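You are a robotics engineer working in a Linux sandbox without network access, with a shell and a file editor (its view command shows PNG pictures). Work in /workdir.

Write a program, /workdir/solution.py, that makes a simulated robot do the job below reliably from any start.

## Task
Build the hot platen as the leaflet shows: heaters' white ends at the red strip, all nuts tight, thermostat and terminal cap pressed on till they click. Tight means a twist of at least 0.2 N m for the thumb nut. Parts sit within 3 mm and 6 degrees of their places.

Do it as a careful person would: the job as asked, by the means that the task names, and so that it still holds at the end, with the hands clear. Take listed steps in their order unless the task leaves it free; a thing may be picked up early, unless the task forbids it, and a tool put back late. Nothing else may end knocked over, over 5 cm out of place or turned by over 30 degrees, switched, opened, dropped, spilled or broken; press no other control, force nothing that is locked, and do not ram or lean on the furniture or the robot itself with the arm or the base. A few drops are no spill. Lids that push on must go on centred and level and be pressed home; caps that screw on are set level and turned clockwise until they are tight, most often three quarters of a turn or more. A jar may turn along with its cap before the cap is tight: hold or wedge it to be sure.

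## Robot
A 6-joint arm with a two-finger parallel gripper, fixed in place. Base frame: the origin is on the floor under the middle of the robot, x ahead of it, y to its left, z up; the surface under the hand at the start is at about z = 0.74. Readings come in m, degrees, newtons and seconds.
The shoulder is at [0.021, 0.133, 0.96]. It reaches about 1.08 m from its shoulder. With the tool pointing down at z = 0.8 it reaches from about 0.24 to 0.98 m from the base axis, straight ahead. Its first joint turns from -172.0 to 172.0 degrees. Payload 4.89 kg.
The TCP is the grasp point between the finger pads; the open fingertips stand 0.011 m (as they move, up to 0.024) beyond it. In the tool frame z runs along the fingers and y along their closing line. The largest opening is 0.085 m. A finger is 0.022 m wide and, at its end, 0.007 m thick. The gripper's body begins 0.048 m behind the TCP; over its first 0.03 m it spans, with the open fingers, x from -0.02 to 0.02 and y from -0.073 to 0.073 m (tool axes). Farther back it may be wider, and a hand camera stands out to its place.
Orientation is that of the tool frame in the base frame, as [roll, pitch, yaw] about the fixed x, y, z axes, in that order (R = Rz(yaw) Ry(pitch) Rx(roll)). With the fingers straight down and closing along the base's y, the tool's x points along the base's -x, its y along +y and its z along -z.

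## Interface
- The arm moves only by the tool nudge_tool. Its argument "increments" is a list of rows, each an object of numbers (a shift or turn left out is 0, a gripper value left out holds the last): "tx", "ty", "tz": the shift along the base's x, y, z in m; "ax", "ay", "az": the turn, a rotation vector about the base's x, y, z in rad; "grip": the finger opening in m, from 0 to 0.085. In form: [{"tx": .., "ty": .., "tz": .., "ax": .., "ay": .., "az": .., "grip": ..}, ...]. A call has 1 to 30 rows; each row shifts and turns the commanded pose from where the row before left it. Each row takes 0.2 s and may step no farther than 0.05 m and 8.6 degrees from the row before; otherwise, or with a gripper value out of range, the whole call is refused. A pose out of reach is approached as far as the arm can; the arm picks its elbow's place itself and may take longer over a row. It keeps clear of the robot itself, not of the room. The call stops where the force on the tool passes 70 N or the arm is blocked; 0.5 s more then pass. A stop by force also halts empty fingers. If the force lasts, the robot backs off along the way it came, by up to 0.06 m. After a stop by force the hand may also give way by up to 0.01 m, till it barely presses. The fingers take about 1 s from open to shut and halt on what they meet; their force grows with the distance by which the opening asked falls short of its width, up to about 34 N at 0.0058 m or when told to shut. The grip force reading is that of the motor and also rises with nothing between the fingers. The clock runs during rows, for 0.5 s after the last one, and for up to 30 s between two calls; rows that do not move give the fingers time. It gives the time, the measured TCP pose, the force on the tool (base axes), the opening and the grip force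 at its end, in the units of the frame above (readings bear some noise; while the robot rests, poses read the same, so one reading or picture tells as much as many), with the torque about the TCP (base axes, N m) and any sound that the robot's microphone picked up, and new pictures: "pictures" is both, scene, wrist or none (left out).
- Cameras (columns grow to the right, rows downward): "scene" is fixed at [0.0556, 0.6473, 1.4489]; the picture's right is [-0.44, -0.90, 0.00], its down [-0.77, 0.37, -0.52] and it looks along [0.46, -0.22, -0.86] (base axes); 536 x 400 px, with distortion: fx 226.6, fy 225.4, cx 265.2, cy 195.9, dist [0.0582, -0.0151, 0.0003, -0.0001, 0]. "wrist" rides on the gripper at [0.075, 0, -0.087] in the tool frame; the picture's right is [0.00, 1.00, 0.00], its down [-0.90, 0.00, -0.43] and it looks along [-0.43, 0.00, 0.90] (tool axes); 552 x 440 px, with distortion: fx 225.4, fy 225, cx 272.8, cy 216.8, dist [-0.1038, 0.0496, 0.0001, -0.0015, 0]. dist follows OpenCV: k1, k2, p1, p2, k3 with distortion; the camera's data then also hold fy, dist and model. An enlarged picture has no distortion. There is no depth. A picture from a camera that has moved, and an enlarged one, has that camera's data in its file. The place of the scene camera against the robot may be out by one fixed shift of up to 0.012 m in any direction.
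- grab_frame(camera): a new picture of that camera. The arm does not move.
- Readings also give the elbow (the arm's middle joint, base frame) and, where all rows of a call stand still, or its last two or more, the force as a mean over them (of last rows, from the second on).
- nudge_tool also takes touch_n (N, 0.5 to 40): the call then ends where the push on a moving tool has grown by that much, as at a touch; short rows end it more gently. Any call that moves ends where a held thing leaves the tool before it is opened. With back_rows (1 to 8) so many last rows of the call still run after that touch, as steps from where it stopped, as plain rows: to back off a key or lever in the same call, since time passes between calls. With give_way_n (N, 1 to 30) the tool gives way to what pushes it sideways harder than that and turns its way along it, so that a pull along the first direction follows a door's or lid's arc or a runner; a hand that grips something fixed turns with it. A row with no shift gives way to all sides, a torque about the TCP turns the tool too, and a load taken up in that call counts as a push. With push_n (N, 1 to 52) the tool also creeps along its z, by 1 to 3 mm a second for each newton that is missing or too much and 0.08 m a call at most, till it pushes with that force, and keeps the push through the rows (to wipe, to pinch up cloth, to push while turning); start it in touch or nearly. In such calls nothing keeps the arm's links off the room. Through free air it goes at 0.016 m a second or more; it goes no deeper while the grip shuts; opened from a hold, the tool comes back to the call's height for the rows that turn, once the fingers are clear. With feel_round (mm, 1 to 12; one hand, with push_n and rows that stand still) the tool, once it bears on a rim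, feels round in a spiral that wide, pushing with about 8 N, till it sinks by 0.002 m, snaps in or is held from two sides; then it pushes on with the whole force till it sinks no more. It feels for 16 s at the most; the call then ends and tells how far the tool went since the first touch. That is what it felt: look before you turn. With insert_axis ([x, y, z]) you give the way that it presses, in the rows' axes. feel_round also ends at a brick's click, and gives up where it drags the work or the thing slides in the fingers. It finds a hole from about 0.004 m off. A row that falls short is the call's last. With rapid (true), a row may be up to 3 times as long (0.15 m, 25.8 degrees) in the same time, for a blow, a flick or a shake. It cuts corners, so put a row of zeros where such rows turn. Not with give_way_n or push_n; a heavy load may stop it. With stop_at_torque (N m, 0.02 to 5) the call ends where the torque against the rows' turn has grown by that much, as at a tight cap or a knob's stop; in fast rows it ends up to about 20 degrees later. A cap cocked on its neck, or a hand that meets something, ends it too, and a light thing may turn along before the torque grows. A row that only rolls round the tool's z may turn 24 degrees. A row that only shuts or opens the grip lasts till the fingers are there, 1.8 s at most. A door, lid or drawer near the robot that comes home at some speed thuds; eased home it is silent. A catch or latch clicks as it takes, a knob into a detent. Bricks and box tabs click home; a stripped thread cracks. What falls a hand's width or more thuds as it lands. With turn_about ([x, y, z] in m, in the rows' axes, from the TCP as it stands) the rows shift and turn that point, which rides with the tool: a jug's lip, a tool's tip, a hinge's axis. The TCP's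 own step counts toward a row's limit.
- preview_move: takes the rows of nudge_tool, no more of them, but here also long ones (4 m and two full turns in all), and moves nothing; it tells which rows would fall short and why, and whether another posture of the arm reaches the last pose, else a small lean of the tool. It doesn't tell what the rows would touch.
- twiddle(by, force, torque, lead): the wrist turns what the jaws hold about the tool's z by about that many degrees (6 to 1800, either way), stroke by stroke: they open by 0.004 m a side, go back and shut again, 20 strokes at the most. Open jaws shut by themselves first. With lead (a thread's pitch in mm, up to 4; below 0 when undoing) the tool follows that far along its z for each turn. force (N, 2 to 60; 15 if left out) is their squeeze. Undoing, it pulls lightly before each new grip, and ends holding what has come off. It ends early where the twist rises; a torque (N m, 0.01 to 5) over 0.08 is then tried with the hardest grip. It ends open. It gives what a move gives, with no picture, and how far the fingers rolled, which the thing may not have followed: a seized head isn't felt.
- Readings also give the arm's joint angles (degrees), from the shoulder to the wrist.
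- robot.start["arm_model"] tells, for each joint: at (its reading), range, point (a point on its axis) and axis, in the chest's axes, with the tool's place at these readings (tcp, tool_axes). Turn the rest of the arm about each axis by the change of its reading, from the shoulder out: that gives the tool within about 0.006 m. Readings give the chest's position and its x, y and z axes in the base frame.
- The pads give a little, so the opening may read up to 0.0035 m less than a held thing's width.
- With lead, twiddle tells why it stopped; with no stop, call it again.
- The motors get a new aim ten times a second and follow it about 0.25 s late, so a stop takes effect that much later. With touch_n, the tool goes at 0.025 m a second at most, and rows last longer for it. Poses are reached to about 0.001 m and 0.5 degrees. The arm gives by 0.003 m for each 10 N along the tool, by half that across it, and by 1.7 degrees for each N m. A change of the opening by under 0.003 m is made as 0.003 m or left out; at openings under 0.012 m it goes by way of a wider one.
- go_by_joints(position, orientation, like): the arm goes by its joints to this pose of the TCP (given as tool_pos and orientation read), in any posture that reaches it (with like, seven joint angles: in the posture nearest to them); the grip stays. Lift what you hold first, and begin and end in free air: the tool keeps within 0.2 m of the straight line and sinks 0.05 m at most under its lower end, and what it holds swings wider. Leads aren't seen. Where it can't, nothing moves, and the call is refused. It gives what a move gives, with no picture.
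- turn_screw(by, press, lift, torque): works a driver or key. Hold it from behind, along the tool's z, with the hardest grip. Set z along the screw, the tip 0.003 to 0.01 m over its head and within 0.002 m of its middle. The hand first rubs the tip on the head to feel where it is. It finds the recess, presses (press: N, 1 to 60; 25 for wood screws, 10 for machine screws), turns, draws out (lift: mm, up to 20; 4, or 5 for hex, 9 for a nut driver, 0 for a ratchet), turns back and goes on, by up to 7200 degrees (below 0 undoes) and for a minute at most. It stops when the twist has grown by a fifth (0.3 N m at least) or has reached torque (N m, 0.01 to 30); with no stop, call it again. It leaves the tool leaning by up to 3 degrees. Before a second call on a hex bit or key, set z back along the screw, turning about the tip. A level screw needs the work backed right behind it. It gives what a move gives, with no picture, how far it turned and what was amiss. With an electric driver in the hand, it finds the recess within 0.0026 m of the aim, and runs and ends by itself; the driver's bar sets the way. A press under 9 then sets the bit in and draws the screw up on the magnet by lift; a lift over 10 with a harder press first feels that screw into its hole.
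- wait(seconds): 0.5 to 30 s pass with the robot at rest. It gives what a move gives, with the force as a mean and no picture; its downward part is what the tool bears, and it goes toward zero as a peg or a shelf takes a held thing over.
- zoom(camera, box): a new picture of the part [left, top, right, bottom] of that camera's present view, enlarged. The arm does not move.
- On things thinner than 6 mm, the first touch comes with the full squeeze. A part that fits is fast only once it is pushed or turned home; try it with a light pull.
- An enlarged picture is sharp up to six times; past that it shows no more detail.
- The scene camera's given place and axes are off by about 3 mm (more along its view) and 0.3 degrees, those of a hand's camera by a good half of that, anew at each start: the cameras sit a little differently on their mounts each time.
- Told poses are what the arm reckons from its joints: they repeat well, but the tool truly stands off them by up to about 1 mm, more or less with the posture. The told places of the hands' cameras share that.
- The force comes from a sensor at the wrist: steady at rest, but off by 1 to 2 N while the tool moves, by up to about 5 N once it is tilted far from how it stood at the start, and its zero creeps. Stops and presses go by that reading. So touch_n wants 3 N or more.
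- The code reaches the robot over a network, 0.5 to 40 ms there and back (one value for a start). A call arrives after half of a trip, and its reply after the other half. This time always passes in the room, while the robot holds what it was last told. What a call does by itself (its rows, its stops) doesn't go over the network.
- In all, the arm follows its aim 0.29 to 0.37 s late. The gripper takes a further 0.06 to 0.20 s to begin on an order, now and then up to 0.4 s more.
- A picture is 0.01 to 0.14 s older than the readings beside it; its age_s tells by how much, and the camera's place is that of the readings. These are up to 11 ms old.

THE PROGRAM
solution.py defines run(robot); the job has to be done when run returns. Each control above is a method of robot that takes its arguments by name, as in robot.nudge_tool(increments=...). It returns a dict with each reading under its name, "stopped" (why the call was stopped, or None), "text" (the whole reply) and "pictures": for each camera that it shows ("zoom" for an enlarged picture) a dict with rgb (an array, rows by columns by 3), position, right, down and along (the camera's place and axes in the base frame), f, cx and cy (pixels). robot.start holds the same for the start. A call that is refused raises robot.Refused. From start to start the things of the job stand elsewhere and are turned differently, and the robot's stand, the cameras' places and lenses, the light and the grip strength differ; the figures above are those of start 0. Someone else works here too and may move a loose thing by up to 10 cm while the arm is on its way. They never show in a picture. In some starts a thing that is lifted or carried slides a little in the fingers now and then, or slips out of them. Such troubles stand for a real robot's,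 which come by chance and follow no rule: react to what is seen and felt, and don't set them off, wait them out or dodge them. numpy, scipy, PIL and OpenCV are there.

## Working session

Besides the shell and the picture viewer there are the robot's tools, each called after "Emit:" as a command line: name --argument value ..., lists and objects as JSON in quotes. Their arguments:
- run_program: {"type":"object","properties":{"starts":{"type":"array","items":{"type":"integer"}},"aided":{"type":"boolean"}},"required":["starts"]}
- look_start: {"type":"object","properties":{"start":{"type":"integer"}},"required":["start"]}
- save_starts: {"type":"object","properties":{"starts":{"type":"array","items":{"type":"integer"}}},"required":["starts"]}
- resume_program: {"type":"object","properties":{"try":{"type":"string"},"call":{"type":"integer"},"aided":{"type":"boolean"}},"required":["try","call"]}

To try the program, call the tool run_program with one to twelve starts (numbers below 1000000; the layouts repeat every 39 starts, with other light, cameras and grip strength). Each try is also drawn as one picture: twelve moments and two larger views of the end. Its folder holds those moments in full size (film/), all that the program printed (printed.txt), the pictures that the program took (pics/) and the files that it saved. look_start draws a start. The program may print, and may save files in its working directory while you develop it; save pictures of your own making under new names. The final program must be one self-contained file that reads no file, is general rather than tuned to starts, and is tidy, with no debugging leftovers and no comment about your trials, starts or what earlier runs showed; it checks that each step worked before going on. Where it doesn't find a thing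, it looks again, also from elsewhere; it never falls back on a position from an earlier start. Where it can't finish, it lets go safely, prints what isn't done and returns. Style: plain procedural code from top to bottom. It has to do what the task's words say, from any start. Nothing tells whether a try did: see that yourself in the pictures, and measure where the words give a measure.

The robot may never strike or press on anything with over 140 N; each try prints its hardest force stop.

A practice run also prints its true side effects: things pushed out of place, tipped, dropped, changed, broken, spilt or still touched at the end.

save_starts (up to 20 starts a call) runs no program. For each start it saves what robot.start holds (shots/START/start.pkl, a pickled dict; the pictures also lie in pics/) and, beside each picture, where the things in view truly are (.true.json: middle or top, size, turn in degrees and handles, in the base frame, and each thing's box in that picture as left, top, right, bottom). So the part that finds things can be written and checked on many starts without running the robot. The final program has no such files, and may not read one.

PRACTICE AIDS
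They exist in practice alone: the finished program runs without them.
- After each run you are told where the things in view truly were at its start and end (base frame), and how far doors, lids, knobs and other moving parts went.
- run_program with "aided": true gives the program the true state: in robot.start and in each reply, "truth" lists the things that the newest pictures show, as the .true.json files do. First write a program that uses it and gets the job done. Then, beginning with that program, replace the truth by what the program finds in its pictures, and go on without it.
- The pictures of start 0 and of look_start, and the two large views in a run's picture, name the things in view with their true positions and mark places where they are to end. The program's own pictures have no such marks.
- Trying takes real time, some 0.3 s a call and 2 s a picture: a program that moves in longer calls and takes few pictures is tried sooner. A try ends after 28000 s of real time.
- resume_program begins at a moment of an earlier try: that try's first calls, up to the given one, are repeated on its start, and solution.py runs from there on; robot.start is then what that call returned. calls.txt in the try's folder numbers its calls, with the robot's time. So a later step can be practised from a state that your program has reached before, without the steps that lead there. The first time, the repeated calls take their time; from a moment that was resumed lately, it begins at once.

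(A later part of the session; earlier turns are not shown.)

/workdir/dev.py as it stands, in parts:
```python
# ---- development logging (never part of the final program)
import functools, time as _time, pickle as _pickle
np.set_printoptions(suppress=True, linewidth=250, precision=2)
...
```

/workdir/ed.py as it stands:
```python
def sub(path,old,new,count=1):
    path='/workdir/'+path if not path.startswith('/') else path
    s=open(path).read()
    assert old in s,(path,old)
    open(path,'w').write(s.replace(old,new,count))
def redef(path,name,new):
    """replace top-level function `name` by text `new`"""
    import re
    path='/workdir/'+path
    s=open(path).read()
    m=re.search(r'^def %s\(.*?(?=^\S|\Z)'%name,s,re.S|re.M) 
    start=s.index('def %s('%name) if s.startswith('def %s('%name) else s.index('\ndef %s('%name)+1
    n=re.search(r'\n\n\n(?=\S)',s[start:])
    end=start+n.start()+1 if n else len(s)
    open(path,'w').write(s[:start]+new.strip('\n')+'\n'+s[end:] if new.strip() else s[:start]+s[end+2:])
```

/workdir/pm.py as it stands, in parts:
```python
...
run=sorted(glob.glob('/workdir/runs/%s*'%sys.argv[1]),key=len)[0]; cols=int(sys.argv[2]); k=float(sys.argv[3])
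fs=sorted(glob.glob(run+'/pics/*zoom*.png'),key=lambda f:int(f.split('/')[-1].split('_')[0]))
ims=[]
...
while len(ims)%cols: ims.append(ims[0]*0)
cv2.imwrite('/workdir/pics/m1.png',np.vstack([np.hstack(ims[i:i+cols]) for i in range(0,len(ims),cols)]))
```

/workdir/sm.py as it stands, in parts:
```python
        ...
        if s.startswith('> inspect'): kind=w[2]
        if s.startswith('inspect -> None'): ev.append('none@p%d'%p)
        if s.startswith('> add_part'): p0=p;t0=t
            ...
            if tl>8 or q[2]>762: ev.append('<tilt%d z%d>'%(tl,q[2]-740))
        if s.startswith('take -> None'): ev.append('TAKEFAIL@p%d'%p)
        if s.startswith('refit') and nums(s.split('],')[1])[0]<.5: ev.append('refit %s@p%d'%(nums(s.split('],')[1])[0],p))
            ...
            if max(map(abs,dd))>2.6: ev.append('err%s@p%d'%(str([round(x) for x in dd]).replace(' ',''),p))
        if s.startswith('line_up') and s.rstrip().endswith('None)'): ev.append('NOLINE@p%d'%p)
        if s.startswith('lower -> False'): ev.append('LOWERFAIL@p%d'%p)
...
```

Emit:
run_program --starts '[18,19,58,87,91,96,45,50]' --aided true

```text
start 18: the program ran to its end; ended at 941 s after 619 calls; force stops 0; side effects: platen spacer0 on the floor; picture: runs/020_start18/film.png
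truly, at the start (base frame, m): cartridge heater middle [0.291, 0.748, 0.758], turned -87.0 degrees; cartridge heater middle [0.422, 0.695, 0.758], turned -45.0 degrees; cartridge heater middle [0.448, 0.67, 0.758], turned -45.0 degrees; cartridge heater middle [0.473, 0.644, 0.758], turned -45.0 degrees; heat sensor middle [0.349, 0.521, 0.754], turned 119.0 degrees; copper clamp bar middle [0.25, 0.547, 0.745], turned -39.0 degrees; insulating block middle [0.311, 0.767, 0.746], turned 33.0 degrees; copper clamp bar middle [0.382, 0.603, 0.745], turned -44.0 degrees; insulating block middle [0.242, 0.907, 0.746], turned -74.0 degrees; platen cover middle [0.826, 0.225, 0.767], turned 163.0 degrees; white spacer middle [0.472, 0.4, 0.747], turned 97.0 degrees; white spacer middle [0.693, 0.566, 0.747], turned 175.0 degrees; white spacer middle [0.756, 0.4, 0.747], turned -128.0 degrees; terminal cap middle [0.693, 0.346, 0.749], turned -55.0 degrees; thumb nut middle [0.557, 0.305, 0.747], turned 143.0 degrees; thumb nut middle [0.458, 0.313, 0.747], turned -45.0 degrees
truly, at the end (base frame, m): cartridge heater middle [0.543, 0.475, 0.762], turned -45.0 degrees; cartridge heater middle [0.497, 0.522, 0.762], turned -45.0 degrees; cartridge heater middle [0.518, 0.501, 0.762], turned -45.0 degrees; cartridge heater middle [0.565, 0.455, 0.762], turned -45.0 degrees; heat sensor middle [0.516, 0.473, 0.771], turned 175.0 degrees; copper clamp bar middle [0.567, 0.526, 0.774], turned -45.0 degrees; insulating block middle [0.494, 0.451, 0.785], turned -45.0 degrees; copper clamp bar middle [0.494, 0.45, 0.774], turned -45.0 degrees; insulating block middle [0.567, 0.524, 0.785], turned -45.0 degrees; platen cover middle [0.826, 0.225, 0.767], turned 163.0 degrees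; white spacer middle [0.618, 0.474, 0.798], turned -176.0 degrees; white spacer middle [0.544, 0.4, 0.798], turned 24.0 degrees; white spacer middle [0.517, 0.575, 0.798], turned -83.0 degrees; safety thermostat middle [0.545, 0.502, 0.775], turned -96.0 degrees; terminal cap middle [0.693, 0.346, 0.749], turned -55.0 degrees; thumb nut middle [0.557, 0.305, 0.747], turned 143.0 degrees
solution.py:1529: UserWarning: Gimbal lock detected. Setting third angle to zero since it is not possible to uniquely determine all angles.
  if isinstance(x, (tuple, list)): return '(' + ','.join(map(_fmt, x[:6])) + ')'
Not done: spacer (1), cover (1), nut (4), cap (1)

start 19: the program ran to its end; ended at 1109 s after 737 calls; force stops 0; side effects: none; picture: runs/020_start19/film.png
truly, at the start (base frame, m): cartridge heater middle [0.329, 0.808, 0.758], turned -42.0 degrees; cartridge heater middle [0.356, 0.784, 0.758], turned -42.0 degrees; cartridge heater middle [0.383, 0.76, 0.758], turned -42.0 degrees; cartridge heater middle [0.434, 0.678, 0.746], turned 145.0 degrees; heat sensor middle [0.505, 0.601, 0.754], turned -76.0 degrees; copper clamp bar middle [0.251, 0.622, 0.745], turned 64.0 degrees; insulating block middle [0.179, 0.692, 0.746], turned 51.0 degrees; copper clamp bar middle [0.037, 0.81, 0.745], turned -136.0 degrees; insulating block middle [0.169, 0.843, 0.746], turned 44.0 degrees; platen cover middle [0.786, 0.404, 0.767], turned -149.0 degrees; white spacer middle [0.552, 0.683, 0.747], turned -125.0 degrees; white spacer middle [0.564, 0.283, 0.747], turned 34.0 degrees; white spacer middle [0.608, 0.31, 0.747], turned 144.0 degrees; white spacer middle [0.388, 0.333, 0.747], turned -129.0 degrees; safety thermostat middle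 [0.558, 0.627, 0.749], turned 143.0 degrees; terminal cap middle [0.625, 0.259, 0.749], turned 166.0 degrees
truly, at the end (base frame, m): platen cover middle [0.424, 0.523, 0.808], turned -46.0 degrees; terminal cap middle [0.463, 0.562, 0.822], turned 128.0 degrees; thumb nut middle [0.438, 0.435, 0.821], turned 75.0 degrees; thumb nut middle [0.41, 0.61, 0.821], turned -120.0 degrees; thumb nut middle [0.511, 0.508, 0.821], turned -153.0 degrees; thumb nut middle [0.336, 0.537, 0.821], turned -64.0 degrees; heater plate middle [0.424, 0.523, 0.78], turned -45.0 degrees; sensor stand middle [0.491, 0.647, 0.75], turned -45.0 degrees; leaflet middle [0.669, 0.755, 0.873], turned -46.0 degrees; heater stand middle [0.369, 0.772, 0.749], turned -42.0 degrees
solution.py:1529: UserWarning: Gimbal lock detected. Setting third angle to zero since it is not possible to uniquely determine all angles.
  if isinstance(x, (tuple, list)): return '(' + ','.join(map(_fmt, x[:6])) + ')'
The platen is built.

start 58: the program ran to its end; ended at 896 s after 535 calls; force stops 0; side effects: none; picture: runs/020_start58/film.png
truly, at the start (base frame, m): cartridge heater middle [0.329, 0.808, 0.758], turned -42.0 degrees; cartridge heater middle [0.356, 0.784, 0.758], turned -42.0 degrees; cartridge heater middle [0.383, 0.76, 0.758], turned -42.0 degrees; cartridge heater middle [0.434, 0.678, 0.746], turned 145.0 degrees; heat sensor middle [0.505, 0.601, 0.754], turned -76.0 degrees; copper clamp bar middle [0.251, 0.622, 0.745], turned 64.0 degrees; insulating block middle [0.179, 0.692, 0.746], turned 51.0 degrees; copper clamp bar middle [0.037, 0.81, 0.745], turned -136.0 degrees; insulating block middle [0.169, 0.843, 0.746], turned 44.0 degrees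; platen cover middle [0.786, 0.404, 0.767], turned -149.0 degrees; white spacer middle [0.552, 0.683, 0.747], turned -125.0 degrees; white spacer middle [0.564, 0.283, 0.747], turned 34.0 degrees; white spacer middle [0.608, 0.31, 0.747], turned 144.0 degrees; white spacer middle [0.388, 0.333, 0.747], turned -129.0 degrees; safety thermostat middle [0.558, 0.627, 0.749], turned 143.0 degrees; terminal cap middle [0.625, 0.259, 0.749], turned 166.0 degrees
truly, at the end (base frame, m): cartridge heater middle [0.391, 0.557, 0.762], turned -45.0 degrees; cartridge heater middle [0.458, 0.489, 0.762], turned -45.0 degrees; cartridge heater middle [0.437, 0.511, 0.762], turned -45.0 degrees; cartridge heater middle [0.411, 0.535, 0.762], turned 135.0 degrees; heat sensor middle [0.411, 0.509, 0.771], turned -88.0 degrees; copper clamp bar middle [0.192, 0.685, 0.749], turned 49.0 degrees; insulating block middle [0.153, 0.714, 0.746], turned 49.0 degrees; copper clamp bar middle [0.462, 0.56, 0.774], turned 135.0 degrees; insulating block middle [0.169, 0.843, 0.746], turned 44.0 degrees; platen cover middle [0.786, 0.404, 0.767], turned -149.0 degrees; white spacer middle [0.555, 0.696, 0.747], turned -122.0 degrees; white spacer middle [0.564, 0.283, 0.747], turned 34.0 degrees; white spacer middle [0.608, 0.31, 0.747], turned 144.0 degrees; white spacer middle [0.388, 0.333, 0.747], turned -129.0 degrees; safety thermostat middle [0.438, 0.537, 0.775], turned 156.0 degrees; terminal cap middle [0.625, 0.259, 0.749], turned 166.0 degrees
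Not done: bar (1), block (2), spacer (4), cover (1), nut (4), cap (1)

start 87: the program ran to its end; ended at 1424 s after 930 calls; force stops 0; side effects: none; picture: runs/020_start87/film.png
truly, at the start (base frame, m): cartridge heater middle [0.266, 0.736, 0.746], turned 151.0 degrees; cartridge heater middle [0.456, 0.704, 0.758], turned -41.0 degrees; cartridge heater middle [0.483, 0.68, 0.758], turned -41.0 degrees; cartridge heater middle [0.51, 0.657, 0.758], turned -41.0 degrees; copper clamp bar middle [0.466, 0.836, 0.745], turned 141.0 degrees; insulating block middle [0.264, 0.541, 0.746], turned 157.0 degrees; copper clamp bar middle [0.321, 0.721, 0.745], turned -137.0 degrees; insulating block middle [0.197, 0.752, 0.746], turned -152.0 degrees; platen cover middle [0.862, 0.253, 0.767], turned 45.0 degrees; white spacer middle [0.415, 0.579, 0.747], turned -34.0 degrees; white spacer middle [0.7, 0.42, 0.747], turned 103.0 degrees; white spacer middle [0.716, 0.579, 0.747], turned -119.0 degrees; white spacer middle [0.676, 0.535, 0.747], turned -161.0 degrees; safety thermostat middle [0.666, 0.586, 0.749], turned -16.0 degrees; terminal cap middle [0.647, 0.121, 0.749], turned -147.0 degrees; thumb nut middle [0.584, 0.328, 0.747], turned -84.0 degrees
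truly, at the end (base frame, m): platen cover middle [0.53, 0.488, 0.808], turned -45.0 degrees; white spacer middle [0.442, 0.502, 0.798], turned -167.0 degrees; terminal cap middle [0.647, 0.121, 0.749], turned -147.0 degrees; thumb nut middle [0.516, 0.576, 0.821], turned -38.0 degrees; thumb nut middle [0.617, 0.474, 0.821], turned 63.0 degrees; thumb nut middle [0.995, 0.169, 0.753], turned 172.0 degrees; thumb nut middle [0.544, 0.4, 0.821], turned -4.0 degrees; heater plate middle [0.53, 0.488, 0.78], turned -45.0 degrees; sensor stand middle [0.597, 0.612, 0.75], turned -45.0 degrees; heater stand middle [0.472, 0.692, 0.749], turned -40.0 degrees; leaflet middle [0.85, 0.677, 0.873], turned -46.0 degrees
solution.py:1529: UserWarning: Gimbal lock detected. Setting third angle to zero since it is not possible to uniquely determine all angles.
  if isinstance(x, (tuple, list)): return '(' + ','.join(map(_fmt, x[:6])) + ')'
Not done: nut (1), cap (1)

start 91: the program ran to its end; ended at 1392 s after 871 calls; force stops 0; side effects: none; picture: runs/020_start91/film.png
truly, at the start (base frame, m): cartridge heater middle [0.402, 0.835, 0.746], turned -50.0 degrees; cartridge heater middle [0.398, 0.734, 0.758], turned -65.0 degrees; cartridge heater middle [0.413, 0.701, 0.758], turned -65.0 degrees; cartridge heater middle [0.428, 0.668, 0.758], turned -65.0 degrees; copper clamp bar middle [0.181, 0.705, 0.745], turned -117.0 degrees; insulating block middle [0.312, 0.533, 0.746], turned -53.0 degrees; copper clamp bar middle [0.356, 0.849, 0.745], turned 41.0 degrees; insulating block middle [0.208, 0.924, 0.746], turned -77.0 degrees; platen cover middle [0.837, 0.36, 0.767], turned -117.0 degrees; white spacer middle [0.592, 0.596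, 0.747], turned -142.0 degrees; white spacer middle [0.669, 0.191, 0.747], turned -1.0 degrees; safety thermostat middle [0.648, 0.628, 0.749], turned 161.0 degrees; terminal cap middle [0.597, 0.325, 0.749], turned 15.0 degrees; thumb nut middle [0.634, 0.493, 0.747], turned 169.0 degrees; thumb nut middle [0.524, 0.335, 0.747], turned -157.0 degrees; thumb nut middle [0.588, 0.418, 0.747], turned -68.0 degrees
truly, at the end (base frame, m): platen cover middle [0.496, 0.524, 0.808], turned -45.0 degrees; terminal cap middle [0.534, 0.563, 0.822], turned 47.0 degrees; thumb nut middle [0.48, 0.611, 0.821], turned -84.0 degrees; thumb nut middle [0.509, 0.436, 0.821], turned 147.0 degrees; thumb nut middle [0.583, 0.51, 0.821], turned -56.0 degrees; thumb nut middle [0.407, 0.537, 0.821], turned -5.0 degrees; heater plate middle [0.495, 0.523, 0.78], turned -45.0 degrees; sensor stand middle [0.562, 0.647, 0.75], turned -45.0 degrees; heater stand middle [0.405, 0.718, 0.749], turned -65.0 degrees; leaflet middle [0.704, 0.801, 0.873], turned -42.0 degrees
solution.py:1529: UserWarning: Gimbal lock detected. Setting third angle to zero since it is not possible to uniquely determine all angles.
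  if isinstance(x, (tuple, list)): return '(' + ','.join(map(_fmt, x[:6])) + ')'
The platen is built.

start 96: the program ran to its end; ended at 409 s after 283 calls; force stops 0; side effects: none; picture: runs/020_start96/film.png
truly, at the start (base frame, m): cartridge heater middle [0.291, 0.748, 0.758], turned -87.0 degrees; cartridge heater middle [0.422, 0.695, 0.758], turned -45.0 degrees; cartridge heater middle [0.448, 0.67, 0.758], turned -45.0 degrees; cartridge heater middle [0.473, 0.644, 0.758], turned -45.0 degrees; heat sensor middle [0.349, 0.521, 0.754], turned 119.0 degrees; copper clamp bar middle [0.25, 0.547, 0.745], turned -39.0 degrees; insulating block middle [0.311, 0.767, 0.746], turned 33.0 degrees; copper clamp bar middle [0.382, 0.603, 0.745], turned -44.0 degrees; insulating block middle [0.242, 0.907, 0.746], turned -74.0 degrees; platen cover middle [0.826, 0.225, 0.767], turned 163.0 degrees; safety thermostat middle [0.663, 0.637, 0.749], turned -92.0 degrees; terminal cap middle [0.693, 0.346, 0.749], turned -55.0 degrees; thumb nut middle [0.557, 0.305, 0.747], turned 143.0 degrees; thumb nut middle [0.458, 0.313, 0.747], turned -45.0 degrees; thumb nut middle [0.508, 0.343, 0.747], turned -116.0 degrees; thumb nut middle [0.639, 0.354, 0.747], turned -45.0 degrees
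truly, at the end (base frame, m): cartridge heater middle [0.542, 0.475, 0.762], turned -45.0 degrees; cartridge heater middle [0.497, 0.522, 0.762], turned -45.0 degrees; cartridge heater middle [0.517, 0.5, 0.762], turned -45.0 degrees; cartridge heater middle [0.564, 0.455, 0.762], turned -45.0 degrees; heat sensor middle [0.349, 0.521, 0.754], turned 119.0 degrees; copper clamp bar middle [0.25, 0.547, 0.745], turned -39.0 degrees; insulating block middle [0.311, 0.767, 0.746], turned 33.0 degrees; copper clamp bar middle [0.382, 0.603, 0.745], turned -44.0 degrees; insulating block middle [0.242, 0.907, 0.746], turned -74.0 degrees; platen cover middle [0.826, 0.225, 0.767], turned 163.0 degrees; white spacer middle [0.472, 0.4, 0.747], turned 97.0 degrees; white spacer middle [0.698, 0.567, 0.747], turned 173.0 degrees; white spacer middle [0.756, 0.4, 0.747], turned -128.0 degrees; safety thermostat middle [0.638, 0.52, 0.749], turned -62.0 degrees; terminal cap middle [0.693, 0.346, 0.749], turned -55.0 degrees; thumb nut middle [0.557, 0.305, 0.747], turned 143.0 degrees
Not done: thermostat (1), sensor (1), bar (2), block (2), spacer (4), cover (1), nut (4), cap (1)

start 45: the program ran to its end; ended at 1391 s after 888 calls; force stops 0; side effects: platen peg was pushed out of place; picture: runs/020_start45/film.png
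truly, at the start (base frame, m): cartridge heater middle [0.33, 0.845, 0.758], turned 155.0 degrees; cartridge heater middle [0.35, 0.688, 0.758], turned -46.0 degrees; cartridge heater middle [0.375, 0.662, 0.758], turned -46.0 degrees; cartridge heater middle [0.4, 0.636, 0.758], turned -46.0 degrees; heat sensor middle [0.577, 0.571, 0.754], turned 166.0 degrees; copper clamp bar middle [0.266, 0.617, 0.745], turned -45.0 degrees; insulating block middle [0.282, 0.826, 0.746], turned 28.0 degrees; copper clamp bar middle [0.221, 0.519, 0.745], turned -74.0 degrees; insulating block middle [0.105, 0.713, 0.746], turned 64.0 degrees; platen cover middle [0.797, 0.329, 0.767], turned -100.0 degrees; white spacer middle [0.576, 0.395, 0.747], turned 50.0 degrees; white spacer middle [0.54, 0.55, 0.747], turned 47.0 degrees; safety thermostat middle [0.592, 0.636, 0.749], turned -130.0 degrees; terminal cap middle [0.575, 0.158, 0.749], turned 22.0 degrees; thumb nut middle [0.463, 0.313, 0.747], turned -81.0 degrees; thumb nut middle [0.526, 0.339, 0.747], turned -157.0 degrees
truly, at the end (base frame, m): platen cover middle [0.46, 0.488, 0.808], turned -45.0 degrees; terminal cap middle [0.575, 0.158, 0.749], turned 22.0 degrees; thumb nut middle [0.463, 0.313, 0.747], turned -81.0 degrees; thumb nut middle [0.526, 0.339, 0.747], turned -157.0 degrees; thumb nut middle [0.59, 0.344, 0.747], turned -154.0 degrees; heater plate middle [0.46, 0.488, 0.78], turned -45.0 degrees; heater stand middle [0.363, 0.675, 0.749], turned -46.0 degrees; sensor stand middle [0.51, 0.662, 0.75], turned -107.0 degrees; leaflet middle [0.678, 0.738, 0.873], turned -42.0 degrees
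solution.py:1529: UserWarning: Gimbal lock detected. Setting third angle to zero since it is not possible to uniquely determine all angles.
  if isinstance(x, (tuple, list)): return '(' + ','.join(map(_fmt, x[:6])) + ')'
Not done: nut (4), cap (1)

start 50: the program ran to its end; ended at 1665 s after 1029 calls; force stops 0; side effects: none; picture: runs/020_start50/film.png
truly, at the start (base frame, m): cartridge heater middle [0.337, 0.757, 0.758], turned -4.0 degrees; cartridge heater middle [0.405, 0.663, 0.758], turned -64.0 degrees; cartridge heater middle [0.421, 0.631, 0.758], turned -64.0 degrees; cartridge heater middle [0.437, 0.599, 0.758], turned -64.0 degrees; heat sensor middle [0.432, 0.445, 0.754], turned -48.0 degrees; copper clamp bar middle [0.348, 0.462, 0.745], turned 132.0 degrees; insulating block middle [0.309, 0.752, 0.746], turned -155.0 degrees; copper clamp bar middle [0.183, 0.679, 0.745], turned 142.0 degrees; insulating block middle [0.245, 0.876, 0.746], turned 79.0 degrees; platen cover middle [0.788, 0.201, 0.767], turned 46.0 degrees; white spacer middle [0.562, 0.312, 0.747], turned -174.0 degrees; white spacer middle [0.845, 0.341, 0.747], turned -57.0 degrees; white spacer middle [0.68, 0.413, 0.747], turned -58.0 degrees; safety thermostat middle [0.671, 0.567, 0.749], turned -29.0 degrees; terminal cap middle [0.587, 0.267, 0.749], turned -66.0 degrees; thumb nut middle [0.443, 0.359, 0.747], turned -66.0 degrees
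truly, at the end (base frame, m): platen cover middle [0.532, 0.488, 0.808], turned -45.0 degrees; terminal cap middle [0.607, 0.256, 0.749], turned -66.0 degrees; thumb nut middle [0.517, 0.576, 0.821], turned -6.0 degrees; thumb nut middle [0.58, 0.263, 0.752], turned 147.0 degrees; thumb nut middle [0.644, 0.53, 0.747], turned 41.0 degrees; thumb nut middle [0.646, 0.351, 0.747], turned -25.0 degrees; heater plate middle [0.531, 0.488, 0.78], turned -45.0 degrees; sensor stand middle [0.598, 0.612, 0.75], turned -45.0 degrees; heater stand middle [0.413, 0.647, 0.749], turned -64.0 degrees; leaflet middle [0.783, 0.691, 0.873], turned -47.0 degrees
solution.py:1529: UserWarning: Gimbal lock detected. Setting third angle to zero since it is not possible to uniquely determine all angles.
  if isinstance(x, (tuple, list)): return '(' + ','.join(map(_fmt, x[:6])) + ')'
Not done: nut (3), cap (1)
```

```bash
cd /workdir && python - <<'EOF'
from ed import *
sub('dev.py','import functools,','import warnings; warnings.filterwarnings("ignore", "Gimbal")\nimport functools,')
sub('sm.py',"ev.append('none@p%d'%p)","ev.append('n%d'%p)")
sub('sm.py',"ev.append('NOLINE@p%d'%p)","pass")
EOF
python sm.py 020 170 | sed 's/LEFT THE/SLIP/; s/TAKEFAIL/TF/' | cut -c1-150
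```

```text
== 020_start18 941 c619 p205 END 13 | Not done: spacer (1), cover (1), nut (4), cap (1)
    71s p22 heater NO: [DROP table]
   141s p34 heater NO: [DROP table]
   244s p53 heater NO: <tilt8 z15> TF@p54
   270s p57 heater NO: <tilt8 z15> TF@p58
   294s p61 heater NO: <tilt8 z15> TF@p62
   318s p65 heater NO: <tilt8 z15> c23.3 shove
   347s p69 heater ok: <tilt11 z19>
   389s p76 thermostat NO: THUD@c250 [DROP table]
   457s p87 sensor NO: [DROP table]
   486s p91 sensor ok: <tilt90 z6> c17.5 c33.9
   687s p127 spacer NO: THUD@c440 THUD@c441 [DROP table]
   720s p132 spacer ok: n130
  end: spacer n155 SURVEY@p155 n172 SURVEY@p172 n203 n204 n205
== 020_start19 1108 c737 p210 END 20 | The platen is built.
   238s p54 thermostat NO: THUD@c166 [DROP table]
   309s p65 sensor NO: [DROP table]
   628s p128 spacer NO: THUD@c421 [DROP table]
   661s p133 spacer NO: <tilt90 z8> c45.2 set_down
   697s p139 spacer NO: <tilt90 z9> set_down
   813s p158 nut NO: [DROP platen]
   846s p162 nut ok: <tilt0 z67>
   874s p169 nut NO: THUD@c580 [DROP platen]
   946s p181 nut NO: THUD@c631 [DROP platen]
   977s p186 nut ok: refit 0.407@p187 slid[0,0,-4,0,0,0] s0.68@p188
  1046s p200 cap NO: [DROP platen]
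  1078s p204 cap ok: <tilt0 z67>
== 020_start45 1391 c888 p286 END 15 | Not done: nut (4), cap (1)
    74s p24 heater NO: cinf set_down
   112s p30 heater NO: SLIP@c79
   292s p63 thermostat NO: THUD@c196 [DROP table]
   383s p90 thermostat NO: n68 n69 n70 SURVEY@p70 <tilt90 z9> set_down
   462s p103 sensor NO: THUD@c310 [DROP table]
   762s p158 spacer NO: THUD@c501 [DROP table]
   884s p191 spacer NO: n170 n171 SURVEY@p171 <tilt90 z7> c59.9 set_down
   922s p197 spacer NO: <tilt90 z8> set_down
  1018s p211 cover NO: THUD@c661 [DROP table]
  1085s p220 nut NO: [DROP platen]
  1118s p224 nut NO: c14.9 c14.6 refit 0.0672@p226 TF@p226
  1141s p229 nut NO: <tilt179 z15> c84.2 refit 0.0933@p231 TF@p231
  1163s p234 nut NO: <tilt179 z15> c84.2 refit 0.0573@p236 TF@p236
  1185s p239 nut NO: <tilt179 z15> c84.2 refit 0.0747@p241 TF@p241
  1207s p244 nut NO: <tilt179 z15> c84.2 refit 0.0804@p246 TF@p246
  1229s p249 nut NO: <tilt179 z14> c84.5 refit 0.0918@p251 TF@p251
  1252s p254 nut NO: <tilt179 z15> c84.5 refit 0.0789@p256 TF@p256
  1274s p259 nut NO: <tilt179 z15> c84.2 refit 0.0865@p261 TF@p261
  1296s p264 nut NO: <tilt179 z15> c84.2 refit 0.0682@p266 TF@p266
  1318s p269 nut NO: <tilt179 z14> c84.2 refit 0.0996@p271 TF@p271
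  1340s p274 nut NO: <tilt179 z15> c84.5 refit 0.0825@p276 TF@p276
  1362s p279 nut NO: <tilt179 z15> c84.2 refit 0.0822@p281 TF@p281
  1384s p284 nut NO: <tilt179 z14> cinf shove
== 020_start50 1665 c1029 p311 END 16 | Not done: nut (3), cap (1)
   228s p50 thermostat NO: refit 0.00359@p51 TF@p51
   249s p55 thermostat NO: THUD@c166 [DROP table]
   279s p59 thermostat NO: <tilt91 z9> set_down
   319s p65 thermostat ok: slid[0,0,0,0,0,0] s0.36@p67
   360s p72 sensor NO: THUD@c235 [DROP table]
   389s p76 sensor NO: <tilt92 z7> cinf c37.5 set_down
   479s p102 sensor ok: n81 n82 n83 n84 SURVEY@p84 <tilt90 z7>
   524s p109 bar NO: [DROP table]
   602s p120 bar NO: [DROP table]
   677s p131 block NO: [DROP table]
   873s p165 spacer NO: THUD@c544 [DROP table]
   904s p169 spacer NO: <tilt89 z8> c17.8 set_down
   974s p183 spacer NO: THUD@c606 [DROP table]
  1006s p187 spacer NO: <tilt89 z7> c35.1 set_down
  1045s p193 spacer NO: <tilt91 z7> c16.1 set_down
  1122s p207 cover NO: THUD@c693 [DROP table]
  1189s p216 nut NO: THUD@c734 [DROP table]
  1267s p229 nut NO: <tilt90 z12> c99.4 touch7@c786 TF@p232
  1300s p235 nut NO: <tilt91 z13> c88.7 touch7@c804 TF@p238
  1328s p241 nut NO: <tilt90 z12> c110 touch7@c823 TF@p244
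  1360s p247 nut NO: <tilt92 z13> c104 touch7@c841 TF@p250
  1388s p253 nut NO: <tilt91 z12> c123 touch7@c860 TF@p256
  1420s p259 nut NO: <tilt92 z13> c119 touch7@c878 TF@p262
  1448s p265 nut NO: <tilt91 z13> c106 touch7@c896 TF@p268
  1475s p271 nut NO: <tilt92 z13> c118 touch7@c914 TF@p274
  1501s p277 nut NO: <tilt90 z13> c111 touch7@c932 TF@p280
  1530s p283 nut NO: <tilt91 z13> c136 touch7@c950 TF@p286
  1556s p289 nut NO: <tilt90 z12> c138 touch7@c969 TF@p292
  1588s p295 nut NO: <tilt90 z13> c121 touch7@c987 TF@p298
  1616s p301 nut NO: <tilt91 z12> c145 touch7@c1005 TF@p304
  1644s p307 nut NO: <tilt90 z13> c134 touch7@c1023 TF@p310
== 020_start58 896 c535 p147 END 7 | Not done: bar (1), block (2), spacer (4), cover (1), nut (4), cap (1)
    76s p24 heater NO: [DROP table]
   108s p28 heater ok: <tilt8 z15>
   141s p35 heater NO: [DROP table]
   212s p48 heater NO: c28.4 set_down
   290s p62 heater NO: THUD@c193 [DROP table]
   360s p73 thermostat NO: [DROP table]
   434s p84 sensor NO: THUD@c286 [DROP table]
   553s p104 bar NO: n102 THUD@c358 [DROP table]
   584s p108 bar NO: <tilt90 z9> shove
   609s p111 bar NO: <tilt90 z7> shove
   633s p114 bar NO: <tilt90 z7> touch8@c398 shove
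   658s p118 bar NO: <tilt90 z8> shove
   682s p121 bar NO: <tilt90 z6> shove
   705s p124 bar NO: <tilt90 z7> shove
   729s p127 bar NO: <tilt90 z8> shove
   753s p130 bar NO: <tilt90 z6> touch8@c464 shove
   777s p134 bar NO: <tilt90 z7> shove
   801s p137 bar NO: <tilt90 z8> shove
   826s p140 bar NO: <tilt90 z8> shove
   850s p143 bar NO: <tilt90 z7> shove
   875s p146 bar NO: <tilt90 z7> shove
== 020_start87 1424 c930 p287 END 18 | Not done: nut (1), cap (1)
   195s p44 heater ok: n42
   232s p51 thermostat NO: THUD@c156 [DROP table]
   307s p62 sensor NO: [DROP table]
   522s p101 spacer NO: THUD@c346 [DROP table]
   557s p106 spacer NO: <tilt89 z9> c65.5 touch7@c364 TF@p109
   583s p112 spacer NO: <tilt90 z7> c70.3 touch7@c380 TF@p115
   611s p118 spacer NO: err[0,0,3]@p118 <tilt89 z10> c74.3 err[1,-1,3]@p120 touch7@c396 TF@p121
   637s p124 spacer NO: <tilt90 z8> c70.4 touch7@c412 TF@p127
   660s p130 spacer NO: <tilt90 z8> c73.7 set_down
   700s p136 spacer NO: <tilt89 z9> set_down
   817s p158 spacer NO: THUD@c525 [DROP table]
   847s p162 spacer NO: <tilt90 z8> c35 set_down
   885s p168 spacer NO: <tilt91 z9> c14.1 set_down
   966s p182 spacer NO: [DROP table]
  1068s p199 nut NO: [DROP platen]
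  1099s p203 nut NO: <tilt90 z81> set_down
  1210s p223 nut NO: THUD@c780 [DROP platen]
  end: nut n234 n235 SURVEY@p235 n253 n254 SURVEY@p254 n286 n287
== 020_start91 1392 c871 p259 END 20 | The platen is built.
   203s p46 heater ok: n44
   244s p53 thermostat NO: SLIP@c157
   271s p57 thermostat NO: THUD@c174 [DROP table]
   347s p68 sensor NO: THUD@c223 [DROP table]
   434s p94 sensor NO: n72 n73 n74 SURVEY@p74 <tilt88 z4> cinf c159 set_down
   473s p100 sensor ok: <tilt90 z6> c14.5 c34
   521s p108 bar ok: slid[0,0,-2,0,-3,0] s0.86@p110
   675s p136 spacer NO: THUD@c425 [DROP table]
   787s p158 spacer NO: [DROP table]
   858s p172 spacer NO: <tilt90 z7> c35.2 set_down
   897s p178 spacer NO: <tilt90 z7> c14.1 set_down
   936s p184 spacer NO: [DROP table]
   969s p188 spacer NO: <tilt89 z8> c34.9 set_down
  1008s p194 spacer NO: <tilt90 z7> c14.3 set_down
  1126s p213 nut NO: [DROP platen]
  1162s p217 nut ok: <tilt0 z67>
  1262s p238 nut NO: [DROP platen]
  1295s p242 nut ok: <tilt0 z67>
  1326s p249 cap NO: [DROP platen]
  1360s p253 cap ok: <tilt0 z67>
== 020_start96 409 c283 p115 END 4 | Not done: thermostat (1), sensor (1), bar (2), block (2), spacer (4), cover (1), nut (4), cap (1)
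   223s p52 thermostat NO: THUD@c155 [DROP table]
  end: thermostat n56 n58 n60 n61 SURVEY@p61 n81 n83 n84 SURVEY@p84 n115
```

```bash
cd /workdir && cat > pq.py <<'EOF'
"""pq.py RUNPREFIX cols scale start:pic,pic start:pic ... -> pics/m1.png"""
import sys,glob,cv2,numpy as np
cols=int(sys.argv[2]); k=float(sys.argv[3]); ims=[]
for a in sys.argv[4:]:
    s,ps=a.split(':'); run='/workdir/runs/%s_start%s'%(sys.argv[1],s)
    fs=sorted(glob.glob(run+'/pics/*zoom*.png'),key=lambda f:int(f.split('/')[-1].split('_')[0]))
    for n in ps.split(','):
        im=cv2.resize(cv2.imread(fs[int(n)-1]),(int(552*k),int(443*k)),interpolation=cv2.INTER_AREA); cv2.putText(im,s+':'+n,(4,18),0,.6,(0,255,255),2); ims.append(im)
while len(ims)%cols: ims.append(ims[0]*0)
cv2.imwrite('/workdir/pics/m1.png',np.vstack([np.hstack(ims[i:i+cols]) for i in range(0,len(ims),cols)]))
EOF
python pq.py 020 4 0.6 18:53,54 45:68,70,224,226,228,229 50:229,232 58:108,111 87:106,109 96:55,56; sed -n '/p53 > add_part/,/p54 add_part/p' runs/020_start18/log.txt | cut -c1-170;  sed -n '/p54 > inspect/,/p58 inspect/p' runs/020_start96/log.txt | grep -v drift| cut -c1-170
```

```text
   244 c158 p53 > add_part heater [326.2 670.3 755.6 0.1 -8.7 6.5] ({},{})
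   244 c158 p53  plan_grasp  -> (8.66,[ 281. 665.2 775.7 -180. 10. -173.5],0,[ 513.3 445.6 789.2 -180.  1.3 -135. ]) 
   254 c162 p54   refit  -> ([326.3 670.3 755.5 0.1 -8.6 6.6],0.771) 
   254 c162 p54       vs truth [-0.7  0.3  0.5] tilt 109 8.6
   258 c164 p54     . nudge_tool {} [-237.8  164.7   -3.4] F [-0.7, -0.4, 6.1] [-0.54, -0.58, 4.43] 0.0   
   261 c166 p54  take  -> None 
   261 c166 p54 add_part  -> False 
   248 c160 p54 > inspect thermostat [644 617 740]
   251 c162 p55  sightings ({}) thermostat -> (([591 528 772],0)) 
   253 c164 p56  sightings ({}) thermostat -> () 
   253 c164 p56 inspect  -> None 
   253 c164 p56 > inspect thermostat [551 570 772]
   256 c166 p57  sightings ({}) thermostat -> (([560 558 772],0)) 
   259 c168 p58  identify ([548.1 553.9 767.4 -3.5 89.6 23.5],0.216)
   259 c168 p58  identify ([552.6 550.4 771.3 -2.7 89.1 42.7],0.35)
   259 c168 p58 inspect  -> None 
```

View /workdir/pics/m1.png

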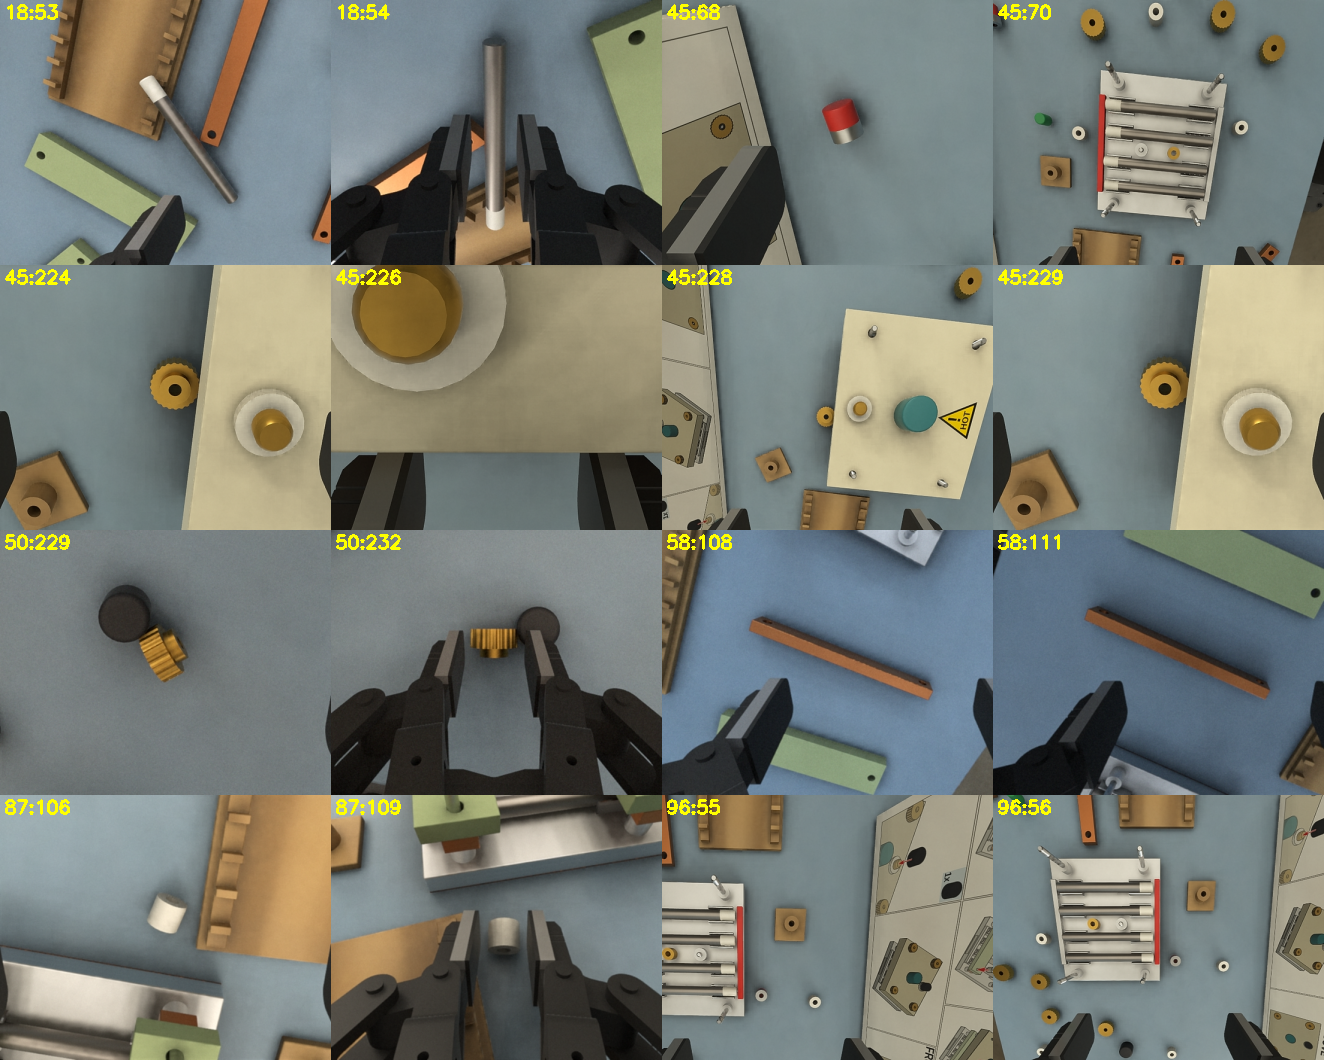

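```bash
cd /workdir && python pq.py 020 4 0.6 45:60,89,90,102,106,110 50:80,81 91:71,72,94 87:253 ; for a in "45 p66 p70" "50 p79 p83" "91 p70 p73" "87 p250 p254"; do set -- $a; sed -n "/ $2 /,/ $3 /p" runs/020_start$1/log.txt | grep -v "drift\|recover" | cut -c1-150; echo; done | head -60
```

```text
   320 c203 p66  sightings ({}) thermostat -> (([696 536 753],0),([499 552 772],0)) 
   322 c205 p67  sightings ({}) thermostat -> (([692 534 753],0)) 
   326 c207 p68  identify ([685.3 543.1 748.2 -2.7 89.9 -37.3],0.423)
   326 c207 p68  identify ([705.8 527.6 751.5 -3. 89.6 143. ],0.33)
   326 c207 p68 inspect  -> None 
   326 c207 p68 > inspect thermostat [459 488 739]
   329 c209 p69  sightings ({}) thermostat -> () 
   329 c209 p69 inspect  -> None 
   329 c209 p69 > inspect thermostat [460 488 739]
   332 c211 p70  sightings ({}) thermostat -> () 

   406 c254 p79  measure_held [ 21.4 -0.2 24.4 -180. -81.9 -180. ] d[ 0.5 -0.2 -0. 0. -0. -0. ] best 0.65 of 4
   406 c254 p79      vs truth [ 0.4  0.2 -0.2] tilt 90 91.9
   420 c260 p79  set_down  -> None 
   420 c260 p79 add_part  -> None 
   422 c262 p80 > inspect sensor [514 274 748]
   426 c264 p81  sightings ({}) sensor -> () 
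   426 c264 p81 inspect  -> None 
   426 c264 p81 > inspect sensor [530 488 740]
   429 c266 p82  sightings ({}) sensor -> () 
   429 c266 p82 inspect  -> None 
   429 c266 p82 > inspect sensor [530 488 740]
   431 c268 p83  sightings ({}) sensor -> () 

   372 c228 p70 > inspect sensor [719 484 740]
   376 c230 p71  sightings ({}) sensor -> (([751 601 760],0)) 
   378 c232 p72  sightings ({}) sensor -> () 
   378 c232 p72 inspect  -> None 
   378 c232 p72 > inspect sensor [494 523 739]
   381 c234 p73  sightings ({}) sensor -> () 
```

View /workdir/pics/m1.png

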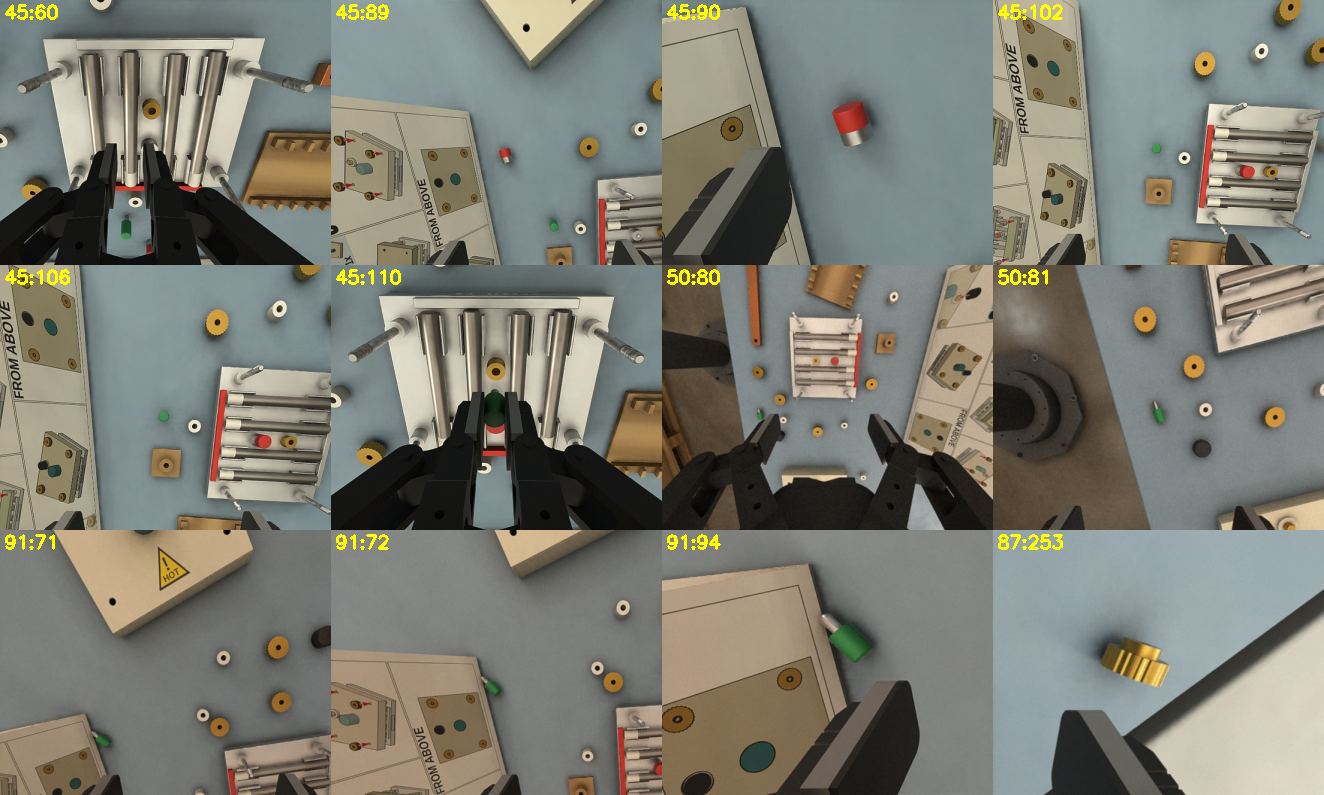

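```bash
cd /workdir && sed -n '/ p158 > add_part/,/ p216 /p' runs/020_start45/log.txt | grep -v "drift\|recover\|truth\|sightings\|identify\|track\|offset\|aim_at\|start \|inspect" | cut -c1-190 | head -44; python pq.py 020 4 0.5 45:159,160,169,189,192,196,200,210,212,213,218,219
```

```text
   762 c492 p158 > add_part spacer [576. 394.8 740. 0. 0. 0. ] ({},{})
   762 c492 p158  plan_grasp  -> (1.37,[ 576. 394.8 767.4 -180.  0. -165. ],0,[474.2 400.2 817.8 180. 0. 135.2]) 
   770 c496 p159   refit  -> ([575.6 394.9 740. -0. -0. 0.1],0.982) 
   776 c499 p159  take  -> [ -0.4 0. 27.2 180. -0.1 0. ] 
   780 c501 p159    . nudge_tool {} [ 28.4 -78.9  37.4] F [-0.1, 1.9, 0.2] [-0.14, 1.99, 0.13] 0.0217 thud  
   781 c502 p159  FORCED DROP spacer table [ 147.6 15. 116.2 180. -57.9 -120.2]
   784 c504 p159 add_part  -> None 
   796 c512 p163 > add_part spacer [415.5 388.9 740. 0. 0. 0. ] ({},{})
   796 c512 p163  plan_grasp  -> (1.4,[ 415.5 388.9 767.4 -180.  0. -135. ],0,[473.8 400.1 817.8 180. 0. 135.1]) 
   804 c516 p164   refit  -> ([415. 389.1 740. -0. -0. 0.1],0.992) 
   809 c519 p164  take  -> [ -0.1 0. 27.3 180. -0. 0. ] 
   814 c521 p165   measure_held [ 0.1 0.7 27.3 -179.9 -0. -0. ] d[ 0.2 -0.7 0. 0.1 0. 0. ] best 0.75 of 2
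   820 c527 p167  line_up  -> ([ 0.1 0.7 27.3 -179.9 -0. -0. ],[473.9 399.8 817.6 179.9 -0. 135.1]) 
   823 c529 p167     . nudge_tool {'touch_n': 5} [-0.2 -0.2 14.5] F [-0.4, 0.0, -1.1]  0.0152   stopped in row 6: the force on the tool changed by as much as was asked; th
   825 c530 p167     . nudge_tool {'push_n': 5} [-0.4  0.   8.3] F [-0.7, 0.0, -0.5] [-0.49, 0.06, -0.76] 0.0152   
   826 c531 p167  lower  -> True 
   829 c535 p169  finish  -> True 
   829 c535 p169 add_part  -> True 
   834 c539 p171 > survey (0.6,0.92) -3
   875 c575 p189 survey  -> None 
   884 c579 p191 > add_part spacer [ 725.1 449.8 747.6 167.2 89.6 -167.2] ({},{})
   886 c581 p192  resting_places  -> (([717.1 483.8 742. 0. 0. 124.1],[717.1 483.8 742. 0. 0. -55.9],[ 721. 478. 750. -124.1 90.  0. ],[713.1 489.6 750. 55.9 90. 0. ],[ 717.1 483.8 756. -180
   886 c581 p192  plan_grasp  -> (59.9,[ 743.6 458.7 768.4 -180. -20. -154.3],2,[709.5 494.9 771. 180. -19.6 -55.9]) 
   894 c585 p193   refit  -> ([ 724.3 449.7 747.6 165.4 89.7 -168.8],0.981) 
   899 c588 p193  take  -> [ 12.1 -0. 27.3 180. -70.6 180. ] 
   899 c589 p194  measure_held [ 11.9 0.6 27. 179.8 -70.5 180. ] d[-0.2 0.6 0.3 -0.2 -0.2 0. ] best 0.80 of 2
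   913 c595 p194  set_down  -> None 
   913 c595 p194 add_part  -> None 
   922 c601 p197 > add_part spacer [721. 478.3 748. 168. 89.4 -68. ] ({},{})
   925 c603 p198  resting_places  -> (([719. 484.3 742. 0. 0. 125.9],[719. 484.3 742. 0. 0. -54.1],[ 723.1 478.6 750. -125.9 90.  0. ],[714.9 490. 750. 54.1 90. 0. ],[719. 484.3 756. 180. 0.
   925 c603 p198  plan_grasp  -> (13.7,[ 707. 499.1 762.9 -180. -62. -56. ],0,[ 706.7 475.4 767. -180. 28.6 -144.1]) 
   932 c607 p199   refit  -> ([721. 478.3 748. 166.8 89.4 -68.9],0.91) 
   937 c610 p199  take  -> [ -1.4 -0. 29.3 180. -28.3 180. ] 
   937 c611 p200  measure_held [ -0.9 0.6 29.3 179.8 -28.3 180. ] d[-0.4 0.6 -0.2 -0.2 -0. 0. ] best 0.70 of 2
   949 c615 p200     . nudge_tool {'touch_n': 5} [233.2  75.2 -50.9] F [-1.6, 1.0, -0.1]  0.0148   stopped in row 7: the force on the tool changed by as much as was asked; th
   953 c617 p200  set_down  -> None 
   953 c617 p200 add_part  -> None 
   964 c623 p203 > add_part spacer [719.1 483.9 740. 0. 0. 0. ] ({},{})
   964 c623 p203  plan_grasp  -> (1.57,[ 719.1 483.9 767.4 180.  0. -150. ],0,[ 372.3 502.1 817.8 -180.  0. -134.9]) 
   972 c627 p204   refit  -> ([719.4 484.4 740. -0. -0. 0.1],0.996) 
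   977 c630 p204  take  -> [ 0.4 0. 27.1 180. -0.1 180. ] 
   980 c632 p205   measure_held [ 0.3 0.7 27.1 179.9 -0.1 180. ] d[ 0.1 0.7 0. -0.1 -0. 0. ] best 0.52 of 4
   988 c639 p207  line_up  -> ([ 0.3 0.7 27.1 179.9 -0.1 180. ],[ 372.6 501.9 817.4 179.9 0.1 -134.9]) 
   992 c641 p207     . nudge_tool {'touch_n': 5} [ 0.4  0.5 14.9] F [-0.4, 0.0, -0.4]  0.0152   stopped in row 6: the force on the tool changed by as much as was asked; th
```

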